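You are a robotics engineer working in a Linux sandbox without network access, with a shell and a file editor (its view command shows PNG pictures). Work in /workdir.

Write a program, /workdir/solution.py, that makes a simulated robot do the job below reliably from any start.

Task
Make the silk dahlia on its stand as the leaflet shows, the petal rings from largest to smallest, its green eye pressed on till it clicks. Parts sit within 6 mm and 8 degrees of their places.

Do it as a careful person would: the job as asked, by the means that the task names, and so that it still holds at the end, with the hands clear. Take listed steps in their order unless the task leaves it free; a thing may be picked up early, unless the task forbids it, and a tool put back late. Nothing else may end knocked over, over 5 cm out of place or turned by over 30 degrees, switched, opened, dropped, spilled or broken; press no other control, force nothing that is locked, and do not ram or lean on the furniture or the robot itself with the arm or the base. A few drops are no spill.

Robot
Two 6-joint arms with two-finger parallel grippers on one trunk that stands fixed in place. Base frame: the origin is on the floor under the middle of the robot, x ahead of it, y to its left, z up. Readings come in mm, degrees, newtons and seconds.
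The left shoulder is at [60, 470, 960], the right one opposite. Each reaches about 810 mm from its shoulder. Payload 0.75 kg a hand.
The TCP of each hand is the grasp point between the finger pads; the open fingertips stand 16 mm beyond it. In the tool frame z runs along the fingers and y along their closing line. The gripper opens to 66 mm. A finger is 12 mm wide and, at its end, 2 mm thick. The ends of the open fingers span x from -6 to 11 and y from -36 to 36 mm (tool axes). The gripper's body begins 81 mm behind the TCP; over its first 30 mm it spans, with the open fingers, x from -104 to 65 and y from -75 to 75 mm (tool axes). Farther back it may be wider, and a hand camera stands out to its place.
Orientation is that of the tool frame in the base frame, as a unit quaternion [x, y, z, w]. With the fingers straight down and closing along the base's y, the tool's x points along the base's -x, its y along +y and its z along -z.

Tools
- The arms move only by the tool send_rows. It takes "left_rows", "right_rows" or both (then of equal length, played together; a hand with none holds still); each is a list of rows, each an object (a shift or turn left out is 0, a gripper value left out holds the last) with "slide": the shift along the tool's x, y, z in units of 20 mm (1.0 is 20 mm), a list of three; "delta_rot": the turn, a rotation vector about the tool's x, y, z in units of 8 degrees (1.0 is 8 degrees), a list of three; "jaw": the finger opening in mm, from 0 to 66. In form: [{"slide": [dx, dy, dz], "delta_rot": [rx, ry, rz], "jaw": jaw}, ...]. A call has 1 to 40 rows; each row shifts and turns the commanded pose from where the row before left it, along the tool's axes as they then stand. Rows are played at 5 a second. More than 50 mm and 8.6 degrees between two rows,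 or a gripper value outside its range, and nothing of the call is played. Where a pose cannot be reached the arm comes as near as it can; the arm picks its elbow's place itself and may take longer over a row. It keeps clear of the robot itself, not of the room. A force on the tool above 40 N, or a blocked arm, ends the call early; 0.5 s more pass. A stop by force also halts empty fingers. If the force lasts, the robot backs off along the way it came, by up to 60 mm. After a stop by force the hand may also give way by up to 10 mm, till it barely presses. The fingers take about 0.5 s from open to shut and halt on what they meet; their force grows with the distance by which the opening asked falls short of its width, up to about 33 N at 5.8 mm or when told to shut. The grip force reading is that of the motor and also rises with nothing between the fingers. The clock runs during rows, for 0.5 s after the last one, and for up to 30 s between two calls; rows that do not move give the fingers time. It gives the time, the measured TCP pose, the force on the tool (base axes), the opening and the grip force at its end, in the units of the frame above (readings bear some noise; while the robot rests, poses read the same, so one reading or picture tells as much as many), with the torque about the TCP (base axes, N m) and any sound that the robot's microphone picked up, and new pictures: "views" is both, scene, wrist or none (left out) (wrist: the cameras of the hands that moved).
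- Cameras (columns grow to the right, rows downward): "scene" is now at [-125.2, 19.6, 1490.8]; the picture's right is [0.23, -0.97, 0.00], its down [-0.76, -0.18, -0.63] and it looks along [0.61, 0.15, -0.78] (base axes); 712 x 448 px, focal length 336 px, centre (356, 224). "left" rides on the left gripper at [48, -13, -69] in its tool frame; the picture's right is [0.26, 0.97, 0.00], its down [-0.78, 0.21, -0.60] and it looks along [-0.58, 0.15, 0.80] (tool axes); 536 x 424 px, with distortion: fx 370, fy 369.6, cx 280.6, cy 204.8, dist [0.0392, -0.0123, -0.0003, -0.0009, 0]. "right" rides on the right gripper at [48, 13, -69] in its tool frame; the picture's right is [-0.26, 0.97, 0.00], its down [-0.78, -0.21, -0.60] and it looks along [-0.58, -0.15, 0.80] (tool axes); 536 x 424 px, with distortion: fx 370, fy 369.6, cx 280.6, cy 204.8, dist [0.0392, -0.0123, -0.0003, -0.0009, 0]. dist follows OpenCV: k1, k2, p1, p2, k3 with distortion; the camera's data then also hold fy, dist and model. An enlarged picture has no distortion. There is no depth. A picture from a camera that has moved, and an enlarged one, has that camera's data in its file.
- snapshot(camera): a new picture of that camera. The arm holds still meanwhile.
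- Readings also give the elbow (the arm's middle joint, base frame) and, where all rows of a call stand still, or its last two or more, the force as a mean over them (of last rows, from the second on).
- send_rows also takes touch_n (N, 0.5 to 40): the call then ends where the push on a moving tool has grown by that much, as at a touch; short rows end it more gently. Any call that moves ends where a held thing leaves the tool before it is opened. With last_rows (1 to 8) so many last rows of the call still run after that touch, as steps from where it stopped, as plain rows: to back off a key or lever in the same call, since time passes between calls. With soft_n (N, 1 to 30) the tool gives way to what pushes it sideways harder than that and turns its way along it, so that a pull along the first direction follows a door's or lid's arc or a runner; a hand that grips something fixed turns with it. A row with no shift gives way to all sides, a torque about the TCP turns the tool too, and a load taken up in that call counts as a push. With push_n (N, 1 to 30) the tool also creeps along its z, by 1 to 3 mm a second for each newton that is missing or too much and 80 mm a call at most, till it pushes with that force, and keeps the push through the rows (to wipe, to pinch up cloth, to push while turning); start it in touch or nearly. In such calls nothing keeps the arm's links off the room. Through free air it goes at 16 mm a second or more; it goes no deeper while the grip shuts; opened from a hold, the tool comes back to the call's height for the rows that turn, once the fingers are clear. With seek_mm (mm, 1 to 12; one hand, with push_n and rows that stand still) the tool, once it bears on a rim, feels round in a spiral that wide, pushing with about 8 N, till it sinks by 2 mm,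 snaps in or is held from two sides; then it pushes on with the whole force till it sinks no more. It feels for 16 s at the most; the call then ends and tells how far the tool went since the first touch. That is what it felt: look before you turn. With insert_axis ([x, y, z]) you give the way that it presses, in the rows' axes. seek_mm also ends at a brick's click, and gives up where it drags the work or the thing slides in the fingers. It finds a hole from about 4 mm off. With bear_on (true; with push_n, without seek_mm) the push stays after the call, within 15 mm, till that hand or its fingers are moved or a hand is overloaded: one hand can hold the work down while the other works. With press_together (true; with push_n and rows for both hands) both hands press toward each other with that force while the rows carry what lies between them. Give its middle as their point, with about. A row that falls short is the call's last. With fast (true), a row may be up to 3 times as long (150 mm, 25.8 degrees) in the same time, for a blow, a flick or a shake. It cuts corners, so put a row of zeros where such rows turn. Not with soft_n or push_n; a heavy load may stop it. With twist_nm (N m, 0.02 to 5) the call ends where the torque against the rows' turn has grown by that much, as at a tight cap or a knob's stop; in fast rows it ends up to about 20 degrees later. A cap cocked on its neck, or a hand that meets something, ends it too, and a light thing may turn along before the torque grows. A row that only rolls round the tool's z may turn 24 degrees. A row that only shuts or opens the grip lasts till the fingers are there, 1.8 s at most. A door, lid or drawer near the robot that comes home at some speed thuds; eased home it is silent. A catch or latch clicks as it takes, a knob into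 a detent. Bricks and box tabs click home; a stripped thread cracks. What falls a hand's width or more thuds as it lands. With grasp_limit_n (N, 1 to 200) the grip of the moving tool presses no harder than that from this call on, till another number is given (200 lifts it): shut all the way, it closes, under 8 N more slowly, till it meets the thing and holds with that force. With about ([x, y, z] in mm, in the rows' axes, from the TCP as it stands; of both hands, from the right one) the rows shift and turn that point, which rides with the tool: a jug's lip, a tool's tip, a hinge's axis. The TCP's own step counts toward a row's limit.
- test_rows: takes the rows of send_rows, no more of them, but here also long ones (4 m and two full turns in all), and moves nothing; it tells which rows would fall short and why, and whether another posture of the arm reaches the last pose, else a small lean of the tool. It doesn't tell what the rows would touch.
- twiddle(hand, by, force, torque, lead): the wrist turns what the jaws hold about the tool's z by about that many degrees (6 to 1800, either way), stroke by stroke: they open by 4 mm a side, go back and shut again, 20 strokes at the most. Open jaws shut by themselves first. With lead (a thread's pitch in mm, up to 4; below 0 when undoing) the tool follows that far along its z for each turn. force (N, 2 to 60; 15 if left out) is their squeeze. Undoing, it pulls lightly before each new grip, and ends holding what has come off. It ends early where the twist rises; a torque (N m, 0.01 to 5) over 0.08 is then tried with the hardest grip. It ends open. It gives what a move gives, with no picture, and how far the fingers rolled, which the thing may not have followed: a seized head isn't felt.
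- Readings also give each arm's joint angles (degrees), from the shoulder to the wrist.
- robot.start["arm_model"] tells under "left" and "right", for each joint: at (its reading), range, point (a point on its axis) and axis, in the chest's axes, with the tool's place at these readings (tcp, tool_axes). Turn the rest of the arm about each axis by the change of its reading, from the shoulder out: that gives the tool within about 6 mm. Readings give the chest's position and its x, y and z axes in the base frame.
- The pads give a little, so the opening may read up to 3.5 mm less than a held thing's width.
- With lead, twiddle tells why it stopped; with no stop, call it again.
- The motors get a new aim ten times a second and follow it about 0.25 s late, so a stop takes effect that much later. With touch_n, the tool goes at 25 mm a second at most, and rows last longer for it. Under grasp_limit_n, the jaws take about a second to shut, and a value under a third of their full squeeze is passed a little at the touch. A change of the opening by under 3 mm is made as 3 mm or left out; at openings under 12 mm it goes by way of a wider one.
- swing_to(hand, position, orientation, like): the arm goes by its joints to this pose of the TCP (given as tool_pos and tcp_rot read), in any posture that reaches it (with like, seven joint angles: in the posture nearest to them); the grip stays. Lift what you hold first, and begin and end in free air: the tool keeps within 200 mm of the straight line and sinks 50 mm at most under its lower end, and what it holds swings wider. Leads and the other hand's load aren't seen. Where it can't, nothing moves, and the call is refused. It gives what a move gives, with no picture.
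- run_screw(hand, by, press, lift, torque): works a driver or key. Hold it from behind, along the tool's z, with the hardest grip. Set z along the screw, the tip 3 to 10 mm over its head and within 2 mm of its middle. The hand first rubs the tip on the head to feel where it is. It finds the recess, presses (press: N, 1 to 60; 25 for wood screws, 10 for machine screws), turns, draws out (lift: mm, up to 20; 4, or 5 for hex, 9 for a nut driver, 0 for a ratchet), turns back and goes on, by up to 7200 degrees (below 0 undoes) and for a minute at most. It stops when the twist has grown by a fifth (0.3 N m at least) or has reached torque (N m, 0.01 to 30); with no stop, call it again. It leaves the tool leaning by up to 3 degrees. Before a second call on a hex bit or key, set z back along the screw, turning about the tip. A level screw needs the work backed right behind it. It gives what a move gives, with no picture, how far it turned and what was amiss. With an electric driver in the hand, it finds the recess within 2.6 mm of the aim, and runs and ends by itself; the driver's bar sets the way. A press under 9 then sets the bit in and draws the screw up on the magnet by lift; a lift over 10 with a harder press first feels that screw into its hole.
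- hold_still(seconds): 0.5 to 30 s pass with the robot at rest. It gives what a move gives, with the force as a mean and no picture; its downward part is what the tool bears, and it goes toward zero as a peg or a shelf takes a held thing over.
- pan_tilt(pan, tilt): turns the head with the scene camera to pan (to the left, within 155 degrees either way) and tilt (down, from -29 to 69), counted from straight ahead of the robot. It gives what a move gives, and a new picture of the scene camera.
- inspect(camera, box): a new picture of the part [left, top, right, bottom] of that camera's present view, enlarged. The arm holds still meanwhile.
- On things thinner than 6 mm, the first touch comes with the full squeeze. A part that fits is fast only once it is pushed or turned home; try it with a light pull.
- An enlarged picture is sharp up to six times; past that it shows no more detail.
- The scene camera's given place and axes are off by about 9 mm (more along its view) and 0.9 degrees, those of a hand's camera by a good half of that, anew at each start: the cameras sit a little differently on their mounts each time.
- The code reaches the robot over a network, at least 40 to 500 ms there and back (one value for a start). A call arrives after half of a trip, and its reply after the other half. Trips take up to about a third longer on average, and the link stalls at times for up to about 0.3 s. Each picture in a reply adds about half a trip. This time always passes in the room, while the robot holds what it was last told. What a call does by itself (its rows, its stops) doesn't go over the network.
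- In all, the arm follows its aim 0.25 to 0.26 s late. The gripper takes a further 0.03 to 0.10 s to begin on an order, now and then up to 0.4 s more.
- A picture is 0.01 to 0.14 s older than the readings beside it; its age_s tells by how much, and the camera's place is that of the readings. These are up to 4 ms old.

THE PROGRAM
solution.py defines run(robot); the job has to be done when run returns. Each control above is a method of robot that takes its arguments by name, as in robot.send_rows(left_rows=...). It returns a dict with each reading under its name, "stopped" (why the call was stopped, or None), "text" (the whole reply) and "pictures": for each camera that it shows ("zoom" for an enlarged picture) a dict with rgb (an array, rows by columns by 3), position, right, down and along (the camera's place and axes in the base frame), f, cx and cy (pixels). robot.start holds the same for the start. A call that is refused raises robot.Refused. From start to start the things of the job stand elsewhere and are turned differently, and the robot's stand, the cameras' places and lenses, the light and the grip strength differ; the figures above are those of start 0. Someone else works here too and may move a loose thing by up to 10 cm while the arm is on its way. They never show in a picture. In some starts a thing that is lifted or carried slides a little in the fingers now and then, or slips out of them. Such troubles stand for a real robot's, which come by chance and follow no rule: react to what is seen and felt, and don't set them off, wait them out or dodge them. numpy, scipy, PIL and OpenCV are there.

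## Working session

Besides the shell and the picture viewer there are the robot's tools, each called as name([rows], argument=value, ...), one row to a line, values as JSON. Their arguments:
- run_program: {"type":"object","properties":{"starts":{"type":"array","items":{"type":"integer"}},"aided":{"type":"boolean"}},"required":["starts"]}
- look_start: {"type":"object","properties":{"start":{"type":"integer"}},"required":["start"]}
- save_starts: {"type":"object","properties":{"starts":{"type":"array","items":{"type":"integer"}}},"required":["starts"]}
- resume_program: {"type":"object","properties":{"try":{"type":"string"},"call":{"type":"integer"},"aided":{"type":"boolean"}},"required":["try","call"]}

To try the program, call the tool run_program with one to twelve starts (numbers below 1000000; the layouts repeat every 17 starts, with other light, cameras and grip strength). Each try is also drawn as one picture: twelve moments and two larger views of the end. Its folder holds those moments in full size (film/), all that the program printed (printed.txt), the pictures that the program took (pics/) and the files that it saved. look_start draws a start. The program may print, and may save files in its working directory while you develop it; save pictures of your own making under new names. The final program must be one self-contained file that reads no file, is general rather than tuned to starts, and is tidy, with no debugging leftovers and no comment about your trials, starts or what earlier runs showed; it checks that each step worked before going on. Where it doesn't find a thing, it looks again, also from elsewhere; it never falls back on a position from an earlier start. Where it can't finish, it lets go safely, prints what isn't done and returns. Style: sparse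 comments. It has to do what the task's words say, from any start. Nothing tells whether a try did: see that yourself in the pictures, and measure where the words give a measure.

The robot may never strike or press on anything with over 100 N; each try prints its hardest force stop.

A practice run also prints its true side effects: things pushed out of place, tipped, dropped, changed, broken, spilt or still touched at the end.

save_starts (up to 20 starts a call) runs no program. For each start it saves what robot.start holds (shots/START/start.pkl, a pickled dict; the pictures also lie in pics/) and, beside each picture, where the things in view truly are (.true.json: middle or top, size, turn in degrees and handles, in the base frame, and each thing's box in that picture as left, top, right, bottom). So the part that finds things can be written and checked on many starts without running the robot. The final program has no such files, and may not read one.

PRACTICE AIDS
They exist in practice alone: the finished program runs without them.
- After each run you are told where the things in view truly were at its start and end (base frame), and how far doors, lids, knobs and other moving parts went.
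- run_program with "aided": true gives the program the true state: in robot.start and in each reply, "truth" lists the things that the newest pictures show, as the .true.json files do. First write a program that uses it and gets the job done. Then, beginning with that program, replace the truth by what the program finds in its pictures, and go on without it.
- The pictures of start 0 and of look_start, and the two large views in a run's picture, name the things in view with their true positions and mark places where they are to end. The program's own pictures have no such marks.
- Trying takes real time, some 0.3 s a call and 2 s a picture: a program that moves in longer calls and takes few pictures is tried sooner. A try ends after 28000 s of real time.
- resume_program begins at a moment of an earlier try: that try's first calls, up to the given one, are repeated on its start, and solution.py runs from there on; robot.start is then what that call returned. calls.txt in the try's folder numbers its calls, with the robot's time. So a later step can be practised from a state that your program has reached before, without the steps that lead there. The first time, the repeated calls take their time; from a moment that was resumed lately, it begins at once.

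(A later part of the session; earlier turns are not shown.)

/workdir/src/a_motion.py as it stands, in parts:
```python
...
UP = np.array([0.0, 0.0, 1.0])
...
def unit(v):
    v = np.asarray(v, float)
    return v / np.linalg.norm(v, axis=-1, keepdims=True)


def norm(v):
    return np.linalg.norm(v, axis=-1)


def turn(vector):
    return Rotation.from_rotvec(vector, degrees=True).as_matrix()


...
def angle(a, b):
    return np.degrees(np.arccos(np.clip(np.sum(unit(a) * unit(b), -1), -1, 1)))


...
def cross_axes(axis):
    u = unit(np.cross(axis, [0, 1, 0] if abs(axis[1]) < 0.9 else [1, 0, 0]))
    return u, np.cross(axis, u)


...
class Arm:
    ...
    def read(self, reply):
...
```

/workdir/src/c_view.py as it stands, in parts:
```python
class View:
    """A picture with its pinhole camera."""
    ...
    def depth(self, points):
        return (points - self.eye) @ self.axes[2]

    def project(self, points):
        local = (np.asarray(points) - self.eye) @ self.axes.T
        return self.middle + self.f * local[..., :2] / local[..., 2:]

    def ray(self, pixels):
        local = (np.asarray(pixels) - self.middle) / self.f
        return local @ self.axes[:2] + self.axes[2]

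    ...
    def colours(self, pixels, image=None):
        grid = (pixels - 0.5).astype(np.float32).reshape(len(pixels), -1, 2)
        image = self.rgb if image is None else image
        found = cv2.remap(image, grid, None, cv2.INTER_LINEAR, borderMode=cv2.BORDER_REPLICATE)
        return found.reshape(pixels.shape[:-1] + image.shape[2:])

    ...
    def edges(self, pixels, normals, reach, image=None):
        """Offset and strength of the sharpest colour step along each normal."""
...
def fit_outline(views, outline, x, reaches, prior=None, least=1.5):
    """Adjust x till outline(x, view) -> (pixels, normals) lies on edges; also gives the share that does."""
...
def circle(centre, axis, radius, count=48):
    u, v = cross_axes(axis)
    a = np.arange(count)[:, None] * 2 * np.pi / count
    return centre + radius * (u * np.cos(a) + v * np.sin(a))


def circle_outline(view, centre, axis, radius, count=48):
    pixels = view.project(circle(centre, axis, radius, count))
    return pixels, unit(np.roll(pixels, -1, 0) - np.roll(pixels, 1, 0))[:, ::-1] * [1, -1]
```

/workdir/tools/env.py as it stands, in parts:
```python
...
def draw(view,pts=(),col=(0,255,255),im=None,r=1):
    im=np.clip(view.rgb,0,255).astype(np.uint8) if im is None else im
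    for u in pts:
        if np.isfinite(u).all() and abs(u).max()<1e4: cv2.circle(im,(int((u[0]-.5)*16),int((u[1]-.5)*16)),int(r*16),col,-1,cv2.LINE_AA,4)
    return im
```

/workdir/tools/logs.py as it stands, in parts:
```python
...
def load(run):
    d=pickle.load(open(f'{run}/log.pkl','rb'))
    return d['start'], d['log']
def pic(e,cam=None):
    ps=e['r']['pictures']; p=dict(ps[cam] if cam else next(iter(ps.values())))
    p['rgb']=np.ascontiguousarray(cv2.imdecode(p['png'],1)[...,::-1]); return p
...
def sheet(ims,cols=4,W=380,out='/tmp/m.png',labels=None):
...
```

```bash
cd /workdir && cat src/b_plan.py src/c_view.py src/dev.py && cat /tmp/exp.py && cat tools/logs.py tools/env.py && cat /tmp/fing.py
```

```text
TABLE = 740.0
PARK = np.array([0, -35, 115, 0, 90, 0.0])
TIP = np.array([0.0, 0.0, 16.0])
# The hand as balls in tool axes: x, y, z, radius.
HAND_BALLS = np.array(
    [(0, s * y, z, r) for s in (-1, 1) for y, z, r in ((20, -25, 19), (24, -52, 28), (28, -90, 28), (58, -90, 26))]
    + [(52, 0, -76, 27), (-84, 12, -112, 26), (-84, -12, -112, 26), (-50, 0, -115, 24), (0, 0, -92, 30),
       (0, 0, -130, 38), (0, 0, -165, 38), (0, 0, -200, 42)], float)


def clearance(arm, q, posts, load=0.0):
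    """Least gap between the arm and the table, the platform or upright posts (x, y, radius, top)."""
    elbow, wrist, tcp, R = arm.chain(np.atleast_2d(q))
    balls = np.vstack([HAND_BALLS, [0, 0, 10, load]]) if load else HAND_BALLS
    hand = tcp[:, None] + np.einsum("nij,kj->nki", R, balls[:, :3])
    links = wrist[:, None] + (elbow - wrist)[:, None] * np.linspace(0.15, 1, 6)[:, None]
    points = np.concatenate([hand, links], 1)
    gap = points[..., 2] - TABLE - 8
    gap = np.minimum(gap, np.hypot(np.maximum(points[..., 0] - 180, 0), np.maximum(points[..., 2] - 836, 0)))
    for x, y, radius, top in [*posts, (*arm.shoulder[:2], 75, 1000)]:
        aside, above = norm(points[..., :2] - [x, y]) - radius, points[..., 2] - top
        gap = np.minimum(gap, np.hypot(np.maximum(aside, 0), np.maximum(above, 0)) + np.minimum(np.maximum(aside, above), 0))
    return (gap - np.r_[balls[:, 3], [38] * 6]).min(1)


def rate_poses(arm, p, R, posts):
    """Joint angles and a cost for each pose; the cost is infinite where it can't be used."""
    q = arm.ik(p, R)
    gap, margin = clearance(arm, q, posts), arm.margin(q)
    cost = (np.maximum(25 - gap, 0) / 8) ** 2 + (np.maximum(14 - margin, 0) / 5) ** 2
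    cost += (np.maximum(32 - q[:, 4], 0) / 7) ** 2 + (q[:, 3] / 70) ** 2
    return q, np.where((gap > 3) & (margin > 0) & (q[:, 4] > 12), cost, np.inf)


def route(arm, goal, posts, load=0.0):
    """A path of joint angles to the goal that keeps off the posts."""
    def lifted(q, height):
        p, R = arm.fk(q)
        path = [q]
        for z in np.arange(p[2] + 30, height + 30, 30):
            for pull in (0, 15, 30, 60):
                spot = np.r_[p[:2], min(z, height)] - heading(q[0]) * pull
                step = arm.ik(spot, R, path[-1])
                if arm.margin(step) > 0:
                    p = spot
                    path.append(step)
                    break
        return path

    best = None
    for height in (0, 830, 880, 930, 980, 1020, 1060, 1100):
        rise, fall = lifted(arm.q, height), lifted(goal, height)[::-1]
        middle = arm.arc(rise[-1], fall[0])
        path = np.array([*rise[1:], *middle, *fall[1:]])
        ends = arm.fk(np.array([arm.q, goal]))[0]
        tcp = arm.fk(path)[0]
        away = np.minimum(norm(tcp[:, None] - ends).min(1), 100)
        allowed = np.minimum(clearance(arm, [arm.q, goal], posts, load).min() + 0.3 * away - 4, 25)
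        spare = (clearance(arm, path, posts, load) - allowed).min()
        spare = min(spare, (tcp[:, 2] - np.minimum(ends[:, 2].min() + 0.6 * away - 5, 830)).min())
        if best is None or spare > best[0]:
            best = spare, path
        if spare >= 0:
            break
    return best[1]


class View:
    """A picture with its pinhole camera."""

    def __init__(self, pic):
        self.eye = np.array(pic["position"], float)
        self.axes = np.array([pic["right"], pic["down"], pic["along"]], float)
        self.f, self.middle = pic["f"], np.array([pic["cx"], pic["cy"]])
        rgb = pic["rgb"]
        if "dist" in pic:
            K = np.array([[self.f, 0, pic["cx"]], [0, self.f, pic["cy"]], [0, 0, 1]])
            rgb = cv2.undistort(rgb, K, np.array(pic["dist"], float))
        self.rgb = cv2.GaussianBlur(rgb.astype(np.float32), (0, 0), 0.8)
        self.size = np.array(rgb.shape[1::-1])

    def depth(self, points):
        return (points - self.eye) @ self.axes[2]

    def project(self, points):
        local = (np.asarray(points) - self.eye) @ self.axes.T
        return self.middle + self.f * local[..., :2] / local[..., 2:]

    def ray(self, pixels):
        local = (np.asarray(pixels) - self.middle) / self.f
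        return local @ self.axes[:2] + self.axes[2]

    def on_plane(self, pixels, point, normal=UP):
        ray = self.ray(pixels)
        return self.eye + ray * ((point - self.eye) @ normal / (ray @ normal))[..., None]

    def shows(self, pixels):
        return ((pixels > 1) & (pixels < self.size - 1)).all(-1)

    def colours(self, pixels, image=None):
        grid = (pixels - 0.5).astype(np.float32).reshape(len(pixels), -1, 2)
        image = self.rgb if image is None else image
        found = cv2.remap(image, grid, None, cv2.INTER_LINEAR, borderMode=cv2.BORDER_REPLICATE)
        return found.reshape(pixels.shape[:-1] + image.shape[2:])

    def box(self, points, border=0.0):
        """The box round these points, for an enlarged picture."""
        pixels = self.project(points)
        low, high = pixels.min(0) - border, pixels.max(0) + border
        half = np.minimum(((high - low) / self.size).max(), 1) * self.size / 2
        middle = np.clip((low + high) / 2, half, self.size - half)
        return np.r_[middle - half, middle + half].tolist()

    def edges(self, pixels, normals, reach, image=None):
        """Offset and strength of the sharpest colour step along each normal."""
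        steps = np.arange(-reach - 1, reach + 1.01, 0.5)
        strip = self.colours(pixels[:, None] + normals[:, None] * steps[:, None], image)
        slope = norm(strip[:, 4:] - strip[:, :-4]) / 2
        peak = np.clip(slope.argmax(1), 1, slope.shape[1] - 2)
        a, b, c = (slope[np.arange(len(peak)), peak + k] for k in (-1, 0, 1))
        offset = steps[peak + 2] + 0.25 * np.clip((a - c) / np.minimum(a - 2 * b + c, -1e-6), -2, 2)
        return offset, b * ((b >= a) & (b >= c) & self.shows(pixels))


def fit_outline(views, outline, x, reaches, prior=None, least=1.5):
    """Adjust x till outline(x, view) -> (pixels, normals) lies on edges; also gives the share that does."""
    x = np.array(x, float)
    for reach in reaches:
        marks = []
        for view in views:
            pixels, normals = outline(x, view)
            offset, strength = view.edges(pixels, normals, reach)
            marks.append((pixels + normals * offset[:, None], normals, strength > least))

        def misses(y):
            return np.concatenate([np.sum((outline(y, view)[0] - pixels) * normals, 1)[good]
                                   for view, (pixels, normals, good) in zip(views, marks)])

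        def errors(y):
            miss = misses(y) / max(0.4, reach / 8)
            return np.r_[np.sign(miss) * np.sqrt(np.log1p(miss ** 2)), prior(y) if prior else [], 1e-3 * (y - x)]

        x = least_squares(errors, x, max_nfev=12, diff_step=None, xtol=1e-4, ftol=1e-4).x
    return x, np.sum(np.abs(misses(x)) < 0.9) / sum(len(mark[2]) for mark in marks)


def line_outline(view, starts, ends, count):
    a, b = view.project(starts), view.project(ends)
    pixels = a[:, None] + (b - a)[:, None] * ((np.arange(count) + 0.5) / count)[:, None]
    normals = unit(b - a)[:, ::-1] * [1, -1]
    return pixels.reshape(-1, 2), np.repeat(normals, count, 0)


def circle(centre, axis, radius, count=48):
    u, v = cross_axes(axis)
    a = np.arange(count)[:, None] * 2 * np.pi / count
    return centre + radius * (u * np.cos(a) + v * np.sin(a))


def circle_outline(view, centre, axis, radius, count=48):
    pixels = view.project(circle(centre, axis, radius, count))
    return pixels, unit(np.roll(pixels, -1, 0) - np.roll(pixels, 1, 0))[:, ::-1] * [1, -1]


import pickle as _pickle, traceback as _tb, time as _time
class Spy:
    def __init__(s, robot):
        s._r = robot; s.start = robot.start; s.Refused = robot.Refused; s.log = []; s.tag = None; s.n = 0; s.truth = {}
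        s.t = 0
    def __getattr__(s, name):
        f = getattr(s._r, name)
        def call(**k):
            s.n += 1
            r = f(**k)
            e = {a: b for a, b in r.items() if a not in ('pictures', 'arm_model')}
            e['pictures'] = {c: {**{a: b for a, b in p.items() if a != 'rgb'}, 'png': cv2.imencode('.jpg', p['rgb'][..., ::-1], [cv2.IMWRITE_JPEG_QUALITY, 96, cv2.IMWRITE_JPEG_SAMPLING_FACTOR, cv2.IMWRITE_JPEG_SAMPLING_FACTOR_444])[1]} for c, p in (r.get('pictures') or {}).items()}
            s.t = r.get('t', s.t)
            s.log.append(dict(n=s.n, call=name, args=k, tag=s.tag, r=e))
            return r
        return call
    def save(s):
        _pickle.dump(dict(start=s.start, log=s.log), open('log.pkl', 'wb'))
np.set_printoptions(precision=2, suppress=True, linewidth=200)
_run = run
def run(robot):
    global SPY
    SPY = Spy(robot)
    try:
        _run(SPY)
    except Exception:
        print(_tb.format_exc())
    SPY.save()
    print('END calls', SPY.n, 'cpu', round(_time.process_time()))


def project(pic, P):
    d = np.asarray(P, float) - pic['position']; z = d @ pic['along']
    return np.stack([pic['cx'] + pic['f'] * (d @ pic['right']) / z, pic['cy'] + pic['f'] * (d @ pic['down']) / z], -1)

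def run(robot):
    arms = {h: Arm(robot, h) for h in HANDS}
    for h, a in arms.items():
        a.swing(PARK)
        for jaw in (60, 16):
            robot.tag = None; a.grip(jaw); a.grip(jaw)
            robot.tag = ('finger', h, jaw, a.width, a.p, a.R)
            robot.snapshot(camera=h)
            robot.inspect(camera=h, box=[200, 100, 360, 226] if jaw < 20 else [110, 60, 450, 300])
        a.grip(50)
    robot.tag = 'scene'
    r = robot.pan_tilt(pan=0, tilt=50); sc = r['pictures']['scene']; T = r['truth']
    for y in (400, 130, -130, -400):
        u = project(sc, [[x, y + dy, 750] for x in (230, 760) for dy in (-160, 160)])
        robot.tag = 'tile'; robot.inspect(camera='scene', box=[*map(float, u.min(0)), *map(float, u.max(0))])
    posts = []
    for t in T:
        if 'stem' in t['name']: posts.append((*t['centre'][:2], 14, 930))
        if 'stand' in t['name']: posts.append((*t['centre'][:2], 52, 780))
        if 'leaflet' in t['name']:
            for k in range(-3, 4): posts.append((*(np.array(t['centre']) + heading(t['yaw']) * 60 * k)[:2], 75, 1005))
    for h in HANDS:
        a = arms[h]; cam = np.array([48, -13 * a.side, -69.])
        for t in T:
            if 'board' in t['name'] or 'leaflet' in t['name']: continue
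            c = np.array(t['centre'])
            if ('stand' not in t['name']) and (c[1] > 100) != (h == 'left'): continue
            if 'stand' in t['name']: c[2] = 780
            if 'stem' in t['name']: c[2] = 900
            for k, (lean, dist) in enumerate(((35, 95), (10, 60), (35, 32))):
                leans = np.repeat([lean, lean + 8, lean + 16, lean + 24], 72); az = np.tile(np.arange(0, 360, 5.), 4)
                R = np.array([leaning(UP, heading(z), l) for z, l in zip(az, leans)])
                p = c - R @ TIP + unit(R @ (cam - TIP)) * dist
                q, cost = rate_poses(a, p, R, posts)
                cost = cost + (leans - lean) / 3 + norm(q - a.q) / 100
                i = np.argmin(cost)
                if not np.isfinite(cost[i]): print('no pose', t['name'], k); continue
                robot.tag = None
                st = a.follow(route(a, q[i], posts), rest=2)
                if st: print('stopped', st)
                if norm(a.p - p[i]) > 5: print(t['name'], k, q[i], a.p - p[i])
                robot.tag = (t, k, h, 'full')
                pic = robot.snapshot(camera=h)['pictures'][h]
                u = project(pic, c); half = min(370 * (t['size'][0] / 2 + 25) / (dist + 98), 160 if k == 0 else 90)
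                robot.tag = (t, k, h, 'zoom')
                robot.inspect(camera=h, box=[float(v) for v in (max(u[0] - half * 1.26, 0), max(u[1] - half, 0), min(u[0] + half * 1.26, 536), min(u[1] + half, 424))])
                if k == 2 and 'stem' not in t['name']: pass
        a.follow(route(a, PARK, posts))
import pickle, cv2, glob, numpy as np
def load(run):
    d=pickle.load(open(f'{run}/log.pkl','rb'))
    return d['start'], d['log']
def pic(e,cam=None):
    ps=e['r']['pictures']; p=dict(ps[cam] if cam else next(iter(ps.values())))
    p['rgb']=np.ascontiguousarray(cv2.imdecode(p['png'],1)[...,::-1]); return p
def last(start='*'): return sorted(glob.glob(f'runs/*_start{start}'))[-1]
def sheet(ims,cols=4,W=380,out='/tmp/m.png',labels=None):
    ims=[cv2.resize(m,(W,int(m.shape[0]*W/m.shape[1])),interpolation=cv2.INTER_AREA) for m in ims]
    H=max(m.shape[0] for m in ims); rows=(len(ims)+cols-1)//cols
    o=np.zeros((rows*H,cols*W,3),np.uint8)
    for i,m in enumerate(ims):
        if m.ndim==2: m=np.dstack([m]*3)
        o[(i//cols)*H:(i//cols)*H+m.shape[0],(i%cols)*W:(i%cols+1)*W]=m
        if labels: cv2.putText(o,str(labels[i]),((i%cols)*W+2,(i//cols)*H+12),0,.42,(0,255,255),1,cv2.LINE_AA)
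    cv2.imwrite(out,o[...,::-1])
import sys,glob; sys.path.insert(0,'/workdir/tools')
from logs import *
for f in sorted(glob.glob('/workdir/src/[a-z]_*.py')): exec(compile(open(f).read(),f,'exec'))
np.set_printoptions(precision=2,suppress=True,linewidth=200)
def draw(view,pts=(),col=(0,255,255),im=None,r=1):
    im=np.clip(view.rgb,0,255).astype(np.uint8) if im is None else im
    for u in pts:
        if np.isfinite(u).all() and abs(u).max()<1e4: cv2.circle(im,(int((u[0]-.5)*16),int((u[1]-.5)*16)),int(r*16),col,-1,cv2.LINE_AA,4)
    return im
exec(open('tools/env.py').read())
D=[]
for s in (1,4,13,14):
    st,L=load(last(s))
    for h in HANDS:
        vs=[]
        for e in L:
            if e['tag'] and e['tag'][0]=='finger' and e['call']=='inspect' and e['tag'][1]==h:
                v=View(pic(e)); _,_,jaw,v.w,v.p,v.R=e['tag']; v.jaw=jaw; vs.append(v)
        D.append((s,h,vs))
def pts(sh,w,s):
    xa,xb,t,sa,sb,si,so,w0=sh; H=18
    y=w/2+w0
    return np.array([[xa,s*y,16],[xb,s*y,16],[xb,s*(y+t),16],[xa,s*(y+t),16],[xa+sa*H,s*(y+si*H),16-H],[xb-sb*H,s*(y+si*H),16-H],[xb-sb*H,s*(y+t+so*H),16-H],[xa+sa*H,s*(y+t+so*H),16-H]])
def outl(sh,x,v,topo=None):
    A=[];B=[]
    if not hasattr(v,'topo'): v.topo={}
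    for s in (-1,1):
        P=v.p+(pts(sh,v.jaw,s)+x[:3])@(turn(x[3:6] if len(x)>3 else [0,0,0]).T)@v.R.T
        if s not in v.topo:
            h=cv2.convexHull(v.project(P).astype(np.float32),returnPoints=False).ravel()
            v.topo[s]=[(a,b) for a,b in zip(h,np.roll(h,-1)) if min(a,b)<4]
        A+=[P[a] for a,b in v.topo[s]];B+=[P[b] for a,b in v.topo[s]]
    return line_outline(v,np.array(A),np.array(B),12)
sh=np.array([5,-5,1.5,.25,.3,.08,.33,0]); X=[np.zeros(3) for d in D]
for it,reach in enumerate((25,20,12,8,5,3,3)):
    M=[]
    for i,(s,h,vs) in enumerate(D):
        for v in vs: v.topo={}
        X[i],q=fit_outline(vs,lambda x,v:outl(sh,x,v),X[i],[reach])
        for v in vs:
            p,n=outl(sh,X[i],v); o,stg=v.edges(p,n,reach); M.append((i,v,p+n*o[:,None],n,stg>3))
    def res(y): return np.concatenate([((outl(y[:8],y[8:].reshape(-1,3)[i],v)[0]-p)*n).sum(1)[g] for i,v,p,n,g in M]+[[(y[0]+y[1])*10]])
    r=least_squares(res,np.r_[sh,np.ravel(X)],loss='cauchy',f_scale=max(.5,reach/6),max_nfev=15)
    sh=r.x[:8];X=list(r.x[8:].reshape(-1,3)); print(np.round(sh,3).tolist(),np.median(abs(r.fun)))
for x,(s,h,vs) in zip(X,D): print(s,h,x,vs[0].R.T@(vs[0].eye-vs[0].p),vs[1].topo)
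sheet([draw(v,outl(sh,X[i],v)[0],r=1.5) for i in (0,3) for v in D[i][2]],4,400)
```

```bash
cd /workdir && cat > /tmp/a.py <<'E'
exec(open('tools/env.py').read())
st,L=load('runs/013_start1')
ims=[];lab=[]
for e in L:
    t=e['tag']
    if t and isinstance(t[0],dict) and t[1]==2 and t[3]=='zoom':
        ims.append(pic(e)['rgb']); lab.append(t[0]['name'][:28])
print(len(ims)); sheet(ims,4,400,labels=lab)
for t in [e for e in L if e['tag']=='scene'][0]['r']['truth']: print(t)
E
python3 /tmp/a.py
```

```text
Traceback (most recent call last):
  File "/tmp/a.py", line 7, in <module>
    ims.append(pic(e)['rgb']); lab.append(t[0]['name'][:28])
               ~~~^^^
  File "/workdir/tools/logs.py", line 6, in pic
    ps=e['r']['pictures']; p=dict(ps[cam] if cam else next(iter(ps.values())))
                                                      ~~~~^^^^^^^^^^^^^^^^^^^
StopIteration
```

View /tmp/m.png

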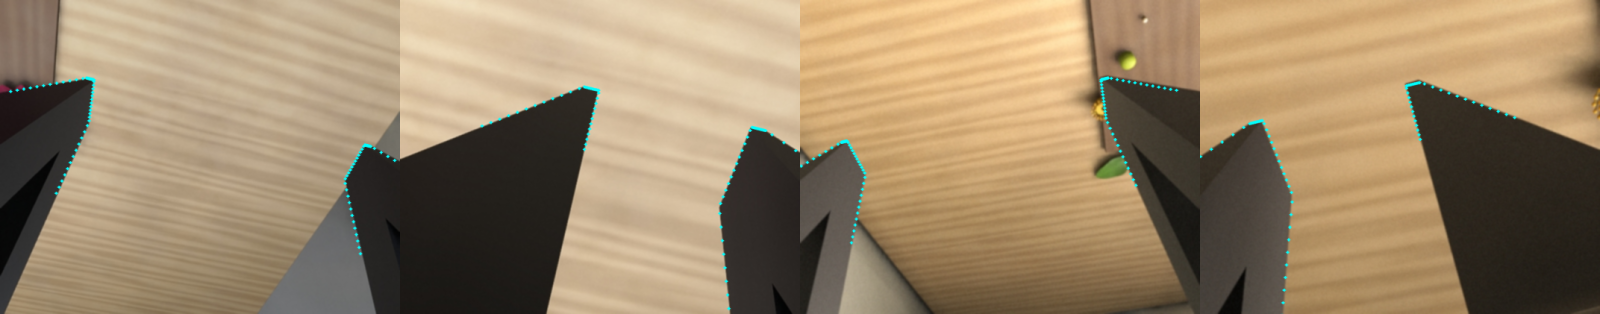

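```bash
cd /workdir && sed -i "s/t\[3\]=='zoom':/t[3]=='zoom' and e['call']=='inspect':/" /tmp/a.py && python3 /tmp/a.py
```

```text
13
{'name': 'flower stand', 'centre': [397.0, -22.0, 760.0], 'size': [100.0, 100.0, 40.0], 'yaw': 150.0, 'tilt': 0, 'foot_top_z': [740.0, 780.0]}
{'name': 'dahlia stem', 'centre': [570.0, -413.0, 837.0], 'size': [13.0, 13.0, 178.0], 'yaw': -90.0, 'tilt': 2, 'foot_top_z': [748.0, 926.0]}
{'name': 'dahlia leaf collar', 'centre': [532.0, -295.0, 757.0], 'size': [124.0, 34.0, 18.0], 'yaw': -90.0, 'tilt': 0, 'foot_top_z': [748.0, 766.0]}
{'name': 'dahlia leaf collar', 'centre': [599.0, -295.0, 757.0], 'size': [124.0, 34.0, 18.0], 'yaw': -90.0, 'tilt': 0, 'foot_top_z': [748.0, 766.0]}
{'name': 'dahlia calyx', 'centre': [464.0, -254.0, 754.0], 'size': [48.0, 48.0, 13.0], 'yaw': -90.0, 'tilt': 0, 'foot_top_z': [748.0, 761.0]}
{'name': 'petal ring', 'centre': [564.0, 324.0, 754.0], 'size': [124.0, 118.0, 12.0], 'yaw': -108.0, 'tilt': 0, 'foot_top_z': [748.0, 759.0]}
{'name': 'petal ring', 'centre': [366.0, 146.0, 758.0], 'size': [110.0, 105.0, 20.0], 'yaw': -164.0, 'tilt': 0, 'foot_top_z': [748.0, 767.0]}
{'name': 'petal ring', 'centre': [299.0, 351.0, 757.0], 'size': [96.0, 91.0, 24.0], 'yaw': -160.0, 'tilt': 25, 'foot_top_z': [721.0, 794.0]}
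{'name': 'petal ring', 'centre': [561.0, 175.0, 761.0], 'size': [82.0, 78.0, 26.0], 'yaw': -135.0, 'tilt': 0, 'foot_top_z': [748.0, 774.0]}
{'name': 'petal ring', 'centre': [349.0, -265.0, 762.0], 'size': [62.0, 59.0, 28.0], 'yaw': 27.0, 'tilt': 0, 'foot_top_z': [748.0, 775.0]}
{'name': 'petal ring', 'centre': [418.0, -447.0, 760.0], 'size': [48.0, 46.0, 24.0], 'yaw': 105.0, 'tilt': 0, 'foot_top_z': [748.0, 771.0]}
{'name': 'stamen crown', 'centre': [523.0, -434.0, 755.0], 'size': [30.0, 28.0, 14.0], 'yaw': 156.0, 'tilt': 0, 'foot_top_z': [748.0, 761.0]}
{'name': 'dahlia trimmings board', 'centre': [483.0, -334.0, 757.0], 'size': [240.0, 300.0, 34.0], 'yaw': -90.0, 'tilt': 0, 'foot_top_z': [740.0, 774.0]}
```

View /tmp/m.png

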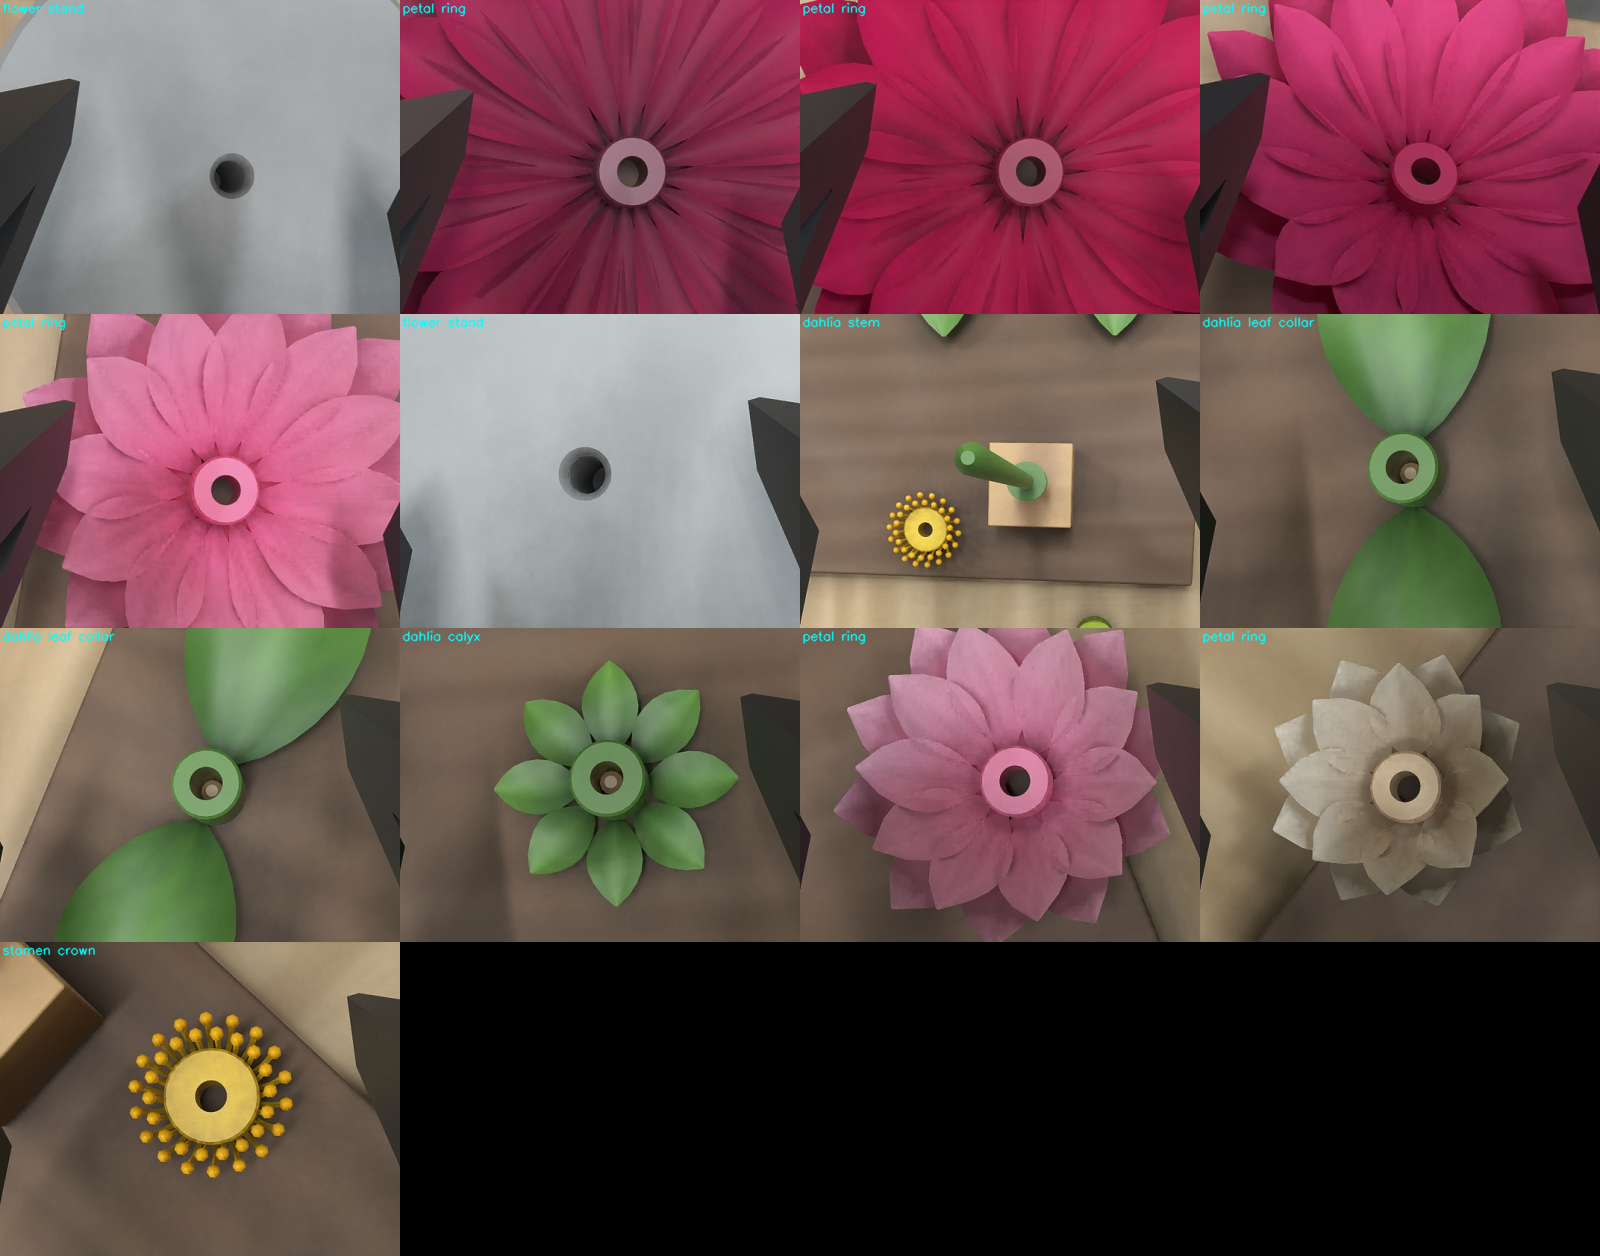

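```bash
cd /workdir && cat > src/d_find.py <<'E'


def edge_field(view, scale):
    """Edge directions as doubled angles, with strong edges counting no more than clear ones."""
    small = cv2.resize(view.rgb, None, fx=scale, fy=scale, interpolation=cv2.INTER_AREA)
    small = cv2.GaussianBlur(np.log(small + 25), (0, 0), 0.6)
    gx, gy = (cv2.Sobel(small, cv2.CV_32F, *d) / 8 for d in ((1, 0), (0, 1)))
    field = np.dstack([(gx * gx - gy * gy).sum(2), (2 * gx * gy).sum(2)])
    return field / (norm(field)[..., None] + 0.03 ** 2)


def ring_candidates(view, guess, axes, radii, spread, sizes=(0.92, 1, 1.08), count=5):
    """Places and axes near the guess at which concentric circles fit the edges best."""
    scale = min(1.0, 6 * view.depth(guess) / view.f / radii[0])
    field = edge_field(view, scale)
    middle = view.project(guess)
    best, which, shapes = np.full(field.shape[:2], -9, np.float32), np.zeros(field.shape[:2], int), []
    for axis in axes:
        for size in sizes:
            outlines = [circle_outline(view, guess, axis, r * size, 96) for r in radii]
            pixels, normals = (np.vstack(part) for part in zip(*outlines))
            pixels = (pixels - middle) * scale
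            half = int(np.abs(pixels).max()) + 2
            kernel = np.zeros((2 * half + 1, 2 * half + 1, 2), np.float32)
            doubled = np.stack([normals[:, 0] ** 2 - normals[:, 1] ** 2, 2 * normals[:, 0] * normals[:, 1]], 1)
            np.add.at(kernel, tuple(np.round(pixels[:, ::-1] + half).astype(int).T), doubled / len(pixels))
            score = sum(cv2.filter2D(field[..., k], -1, kernel[..., k], borderType=cv2.BORDER_CONSTANT) for k in (0, 1))
            which[score > best] = len(shapes)
            best = np.maximum(best, score)
            shapes.append((axis, size))
    rows, columns = np.nonzero((best == ndimage.maximum_filter(best, 7)) & (best > 0.12))
    pixels = (np.stack([columns, rows], 1) + 0.5) / scale
    near = np.nonzero(norm(pixels - middle) < spread * view.f / view.depth(guess))[0]
    found = []
    for i in near[np.argsort(-best[rows[near], columns[near]])][:count]:
        axis, size = shapes[which[rows[i], columns[i]]]
        found.append((view.eye + view.ray(pixels[i]) * view.depth(guess) / size, axis, best[rows[i], columns[i]]))
    return found


def axes_round(axis, most):
    """Directions that cover a cone about the axis."""
    u, v = cross_axes(axis)
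    found = [axis]
    for tilt in np.arange(14, most + 1, 14):
        for a in np.linspace(0, 2 * np.pi, int(tilt / 2.4), endpoint=False):
            found.append(turn((u * np.cos(a) + v * np.sin(a)) * tilt) @ axis)
    return found


def tilted(axis, x):
    u, v = cross_axes(axis)
    return unit(axis + u * x[0] + v * x[1])


def fit_bore(view, centre, axis, bore, face):
    """Fit the rim of a bore in a flat, evenly coloured face; gives its place, axis and a mark up to 1."""
    pixel = view.f / view.depth(centre)
    colour = np.median(view.colours(view.project(circle(centre, axis, (bore + face) / 2))), 0)
    unlike = norm(np.log(view.rgb + 25) - np.log(colour + 25))
    masked = (200 * np.minimum(unlike, 0.3))[..., None].repeat(2, 2).astype(np.float32)

    def outline(x, view):
        return circle_outline(view, x[:3], tilted(axis, x[3:]), bore, 64)

    x = np.r_[centre, 0.01, 0.01]
    x = fit_outline([view], outline, x, [max(3, int(pixel * 0.9)), max(2, int(pixel * 0.4))], image=masked)[0]
    x, share = fit_outline([view], outline, x, [2, 1.5])
    centre, axis = x[:3], tilted(axis, x[3:])
    ring = np.vstack([circle(centre, axis, bore + (face - bore) * k) for k in (0.25, 0.5, 0.75)])
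    even = np.mean(view.colours(view.project(ring), masked)[:, 0] < 24)
    return centre, axis, share * even


def find_bore(view, guess, axis, bore, face, spread, tilt):
    fits = []
    for centre, start, score in ring_candidates(view, guess, axes_round(axis, tilt), (bore, face), spread):
        fit = fit_bore(view, centre, start, bore, face)
        if 0.8 < view.depth(fit[0]) / view.depth(guess) < 1.25:
            fits.append(fit)
            if fit[2] > 0.85:
                break
    return max(fits, key=lambda fit: fit[2], default=(guess, axis, 0))
E
python3 - <<'E'
import re
s=open('/workdir/src/c_view.py').read()
s=s.replace("def fit_outline(views, outline, x, reaches, prior=None, least=1.5):","def fit_outline(views, outline, x, reaches, prior=None, least=1.5, image=None):")
s=s.replace("view.edges(pixels, normals, reach)\n","view.edges(pixels, normals, reach, image)\n")
open('/workdir/src/c_view.py','w').write(s)
E
cat > /tmp/a.py <<'E'
exec(open('tools/env.py').read())
import time
ims=[];lab=[]
for run in sys.argv[1:]:
  st,L=load(run)
  for e in L:
    t=e['tag']
    if t and isinstance(t[0],dict) and t[3]=='zoom' and e['call']=='inspect':
        n=t[0]['name']
        if any(k in n for k in ('stand','stem','eye')): continue
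        v=View(pic(e)); c=np.array(t[0]['centre']); c[2]=758
        face=9 if 'crown' in n else 6.7
        t0=time.time()
        ce,ax,m=find_bore(v,c,UP,3.2,face,30,45)
        print(n[:20],t[0]['size'][0],t[0]['tilt'],t[1],'px/mm %.1f'%(v.f/v.depth(c)),ce-c,'tilt %.1f'%angle(ax,UP),'view %.1f'%angle(ax,v.eye-ce),'m %.2f'%m,'%.2fs'%(time.time()-t0))
        im=draw(v,v.project(circle(ce,ax,3.2,24)),r=.7); im=draw(v,v.project(circle(ce,ax,face,24)),im=im,r=.7)
        u=v.project(ce); h=v.f/v.depth(ce)*12
        ims.append(cv2.getRectSubPix(im,(int(2*h),int(2*h)),tuple(map(float,u)))); lab.append('%.2f'%m)
sheet(ims,9,170,labels=lab)
E
python3 /tmp/a.py runs/013_start1 runs/013_start13
```

```text
petal ring 124.0 0 0 px/mm 2.6 [-7.96  3.14 -9.29] tilt 1.7 view 12.6 m 1.00 1.98s
petal ring 124.0 0 1 px/mm 5.5 [-4.61  8.86 -6.73] tilt 0.8 view 22.9 m 1.00 0.61s
petal ring 124.0 0 2 px/mm 6.8 [-6.96  3.27 -5.67] tilt 8.1 view 4.4 m 0.92 0.49s
petal ring 110.0 0 0 px/mm 2.6 [ -2.64   8.59 -11.26] tilt 0.8 view 10.8 m 1.00 1.98s
petal ring 110.0 0 1 px/mm 5.5 [ 2.89  9.72 -7.59] tilt 1.1 view 22.6 m 1.00 0.62s
petal ring 110.0 0 2 px/mm 6.6 [-1.64  7.71 -5.08] tilt 21.4 view 10.0 m 1.00 0.51s
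petal ring 96.0 25 0 px/mm 2.9 [  0.8    7.8  -14.27] tilt 25.4 view 30.8 m 1.00 1.73s
petal ring 96.0 25 1 px/mm 5.5 [ 5.41  7.44 -9.75] tilt 25.2 view 5.5 m 0.97 0.35s
petal ring 96.0 25 2 px/mm 6.7 [ 1.83  6.96 -7.76] tilt 24.9 view 30.3 m 1.00 0.29s
petal ring 82.0 0 0 px/mm 3.2 [-12.69   1.03 -29.5 ] tilt 10.7 view 0.2 m 0.95 1.15s
petal ring 82.0 0 1 px/mm 5.3 [-10.64   3.37  -7.48] tilt 1.1 view 21.0 m 1.00 0.35s
petal ring 82.0 0 2 px/mm 6.6 [-7.29  2.61 -5.34] tilt 2.2 view 9.5 m 1.00 0.30s
dahlia leaf collar 124.0 0 0 px/mm 2.6 [-0.14  1.41 -0.86] tilt 17.3 view 7.9 m 1.00 1.25s
dahlia leaf collar 124.0 0 1 px/mm 5.6 [ 2.47 -0.25  9.25] tilt 2.3 view 22.2 m 1.00 0.36s
dahlia leaf collar 124.0 0 2 px/mm 6.7 [-1.18 -0.34  2.52] tilt 10.7 view 1.5 m 0.67 0.69s
dahlia leaf collar 124.0 0 0 px/mm 2.6 [-0.11  2.82 -0.51] tilt 12.0 view 8.8 m 1.00 1.37s
dahlia leaf collar 124.0 0 1 px/mm 5.6 [2.77 2.22 8.86] tilt 43.1 view 20.5 m 0.97 0.48s
dahlia leaf collar 124.0 0 2 px/mm 6.7 [-1.69 -0.5   2.07] tilt 9.9 view 1.9 m 0.67 0.50s
dahlia calyx 48.0 0 0 px/mm 4.4 [-1.8   1.33 -3.52] tilt 18.1 view 9.4 m 1.00 0.69s
dahlia calyx 48.0 0 1 px/mm 5.6 [2.17 0.15 3.59] tilt 2.9 view 20.8 m 0.79 0.83s
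dahlia calyx 48.0 0 2 px/mm 6.9 [-2.01 -0.69 -0.12] tilt 9.2 view 1.7 m 1.00 0.43s
petal ring 62.0 0 0 px/mm 3.7 [-3.04  0.82 -7.02] tilt 2.0 view 7.8 m 1.00 1.18s
petal ring 62.0 0 1 px/mm 5.4 [ 0.46 -0.51 -0.71] tilt 1.8 view 19.0 m 1.00 0.56s
petal ring 62.0 0 2 px/mm 6.5 [-2.56  0.16 -1.56] tilt 16.5 view 8.5 m 1.00 0.45s
petal ring 48.0 0 0 px/mm 4.3 [-0.19  2.12 -7.36] tilt 1.5 view 8.5 m 1.00 0.87s
petal ring 48.0 0 1 px/mm 5.5 [ 2.22 -1.71 -1.01] tilt 2.6 view 20.8 m 1.00 0.35s
petal ring 48.0 0 2 px/mm 6.6 [-0.12  0.53 -1.78] tilt 1.8 view 10.7 m 0.92 0.29s
stamen crown 30.0 0 0 px/mm 5.4 [  1.06   2.96 -16.69] tilt 10.9 view 2.1 m 0.70 0.58s
stamen crown 30.0 0 1 px/mm 5.7 [ 0.41  2.55 -2.96] tilt 11.4 view 2.8 m 0.96 0.39s
stamen crown 30.0 0 2 px/mm 6.8 [-1.62 -1.78 -2.46] tilt 4.0 view 6.0 m 1.00 0.32s
petal ring 124.0 0 0 px/mm 2.6 [ -2.62  -0.37 -10.51] tilt 10.6 view 1.6 m 1.00 1.29s
petal ring 124.0 0 1 px/mm 5.6 [ 0.14  1.58 -2.57] tilt 0.7 view 22.6 m 1.00 0.35s
petal ring 124.0 0 2 px/mm 6.8 [-2.12  1.65 -0.86] tilt 1.9 view 10.9 m 1.00 0.29s
petal ring 110.0 0 0 px/mm 2.7 [-0.07 -2.43 -1.96] tilt 15.6 view 10.2 m 1.00 1.32s
petal ring 110.0 0 1 px/mm 5.4 [ 1.84 -2.   -3.14] tilt 2.5 view 19.1 m 1.00 0.36s
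petal ring 110.0 0 2 px/mm 6.6 [-0.59 -0.15 -6.76] tilt 10.9 view 2.4 m 0.56 0.50s
petal ring 96.0 0 0 px/mm 2.9 [ -2.33   1.81 -33.55] tilt 6.5 view 2.1 m 0.45 1.40s
petal ring 96.0 0 1 px/mm 5.4 [ 2.47 -0.52 -2.2 ] tilt 1.7 view 21.5 m 1.00 0.39s
petal ring 96.0 0 2 px/mm 6.4 [ 1.2   0.33 -1.78] tilt 2.2 view 10.2 m 1.00 0.32s
petal ring 82.0 0 0 px/mm 3.2 [ -3.92  -1.29 -22.12] tilt 9.4 view 0.3 m 0.58 1.32s
petal ring 82.0 0 1 px/mm 5.4 [-0.64  0.53 -2.86] tilt 1.1 view 20.0 m 1.00 0.36s
petal ring 82.0 0 2 px/mm 6.5 [-2.83  0.66 -7.72] tilt 8.4 view 0.6 m 0.61 0.47s
dahlia leaf collar 124.0 0 0 px/mm 2.6 [  0.98  -6.   -10.05] tilt 9.5 view 6.3 m 1.00 1.25s
dahlia leaf collar 124.0 0 1 px/mm 5.6 [ 1.06  0.56 -4.16] tilt 1.3 view 21.9 m 1.00 0.35s
dahlia leaf collar 124.0 0 2 px/mm 6.7 [ 1.63 -5.3  -1.33] tilt 22.0 view 10.8 m 1.00 0.36s
dahlia leaf collar 124.0 49 0 px/mm 2.7 [ 4.4  -6.31  7.05] tilt 44.3 view 54.5 m 0.36 1.53s
dahlia leaf collar 124.0 49 1 px/mm 5.8 [  1.71  -3.36 -14.93] tilt 21.1 view 35.0 m 1.00 0.35s
dahlia leaf collar 124.0 49 2 px/mm 7.1 [ 10.17  -5.72 -13.52] tilt 50.8 view 63.6 m 1.00 0.29s
dahlia calyx 48.0 15 0 px/mm 4.6 [ -0.45  -7.99 -21.5 ] tilt 15.7 view 6.1 m 1.00 0.53s
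dahlia calyx 48.0 15 1 px/mm 5.8 [  0.82  -1.43 -14.  ] tilt 14.9 view 5.1 m 1.00 0.42s
dahlia calyx 48.0 15 2 px/mm 7.3 [ -1.12  -5.48 -10.39] tilt 14.4 view 20.2 m 1.00 0.31s
petal ring 62.0 0 0 px/mm 3.7 [  3.49  -8.38 -20.18] tilt 2.3 view 8.7 m 0.99 0.87s
petal ring 62.0 0 1 px/mm 5.4 [  2.52   0.36 -20.55] tilt 11.2 view 7.4 m 0.94 0.39s
petal ring 62.0 0 2 px/mm 6.5 [  3.42  -7.   -11.85] tilt 19.8 view 9.7 m 0.99 0.31s
petal ring 48.0 0 0 px/mm 4.3 [  1.55  -7.21 -16.97] tilt 4.3 view 9.3 m 0.76 0.93s
petal ring 48.0 0 1 px/mm 5.4 [  3.1   -1.15 -14.32] tilt 40.1 view 20.5 m 0.69 0.55s
petal ring 48.0 0 2 px/mm 6.7 [  2.    -6.63 -16.29] tilt 11.8 view 1.7 m 0.55 0.44s
stamen crown 30.0 0 0 px/mm 5.4 [ -0.14  -4.88 -16.86] tilt 1.0 view 8.3 m 0.94 0.38s
stamen crown 30.0 0 1 px/mm 5.6 [  3.15  -2.39 -13.33] tilt 30.5 view 15.8 m 0.89 0.35s
stamen crown 30.0 0 2 px/mm 7.0 [  1.08  -4.99 -11.14] tilt 22.1 view 11.7 m 0.97 0.29s
```

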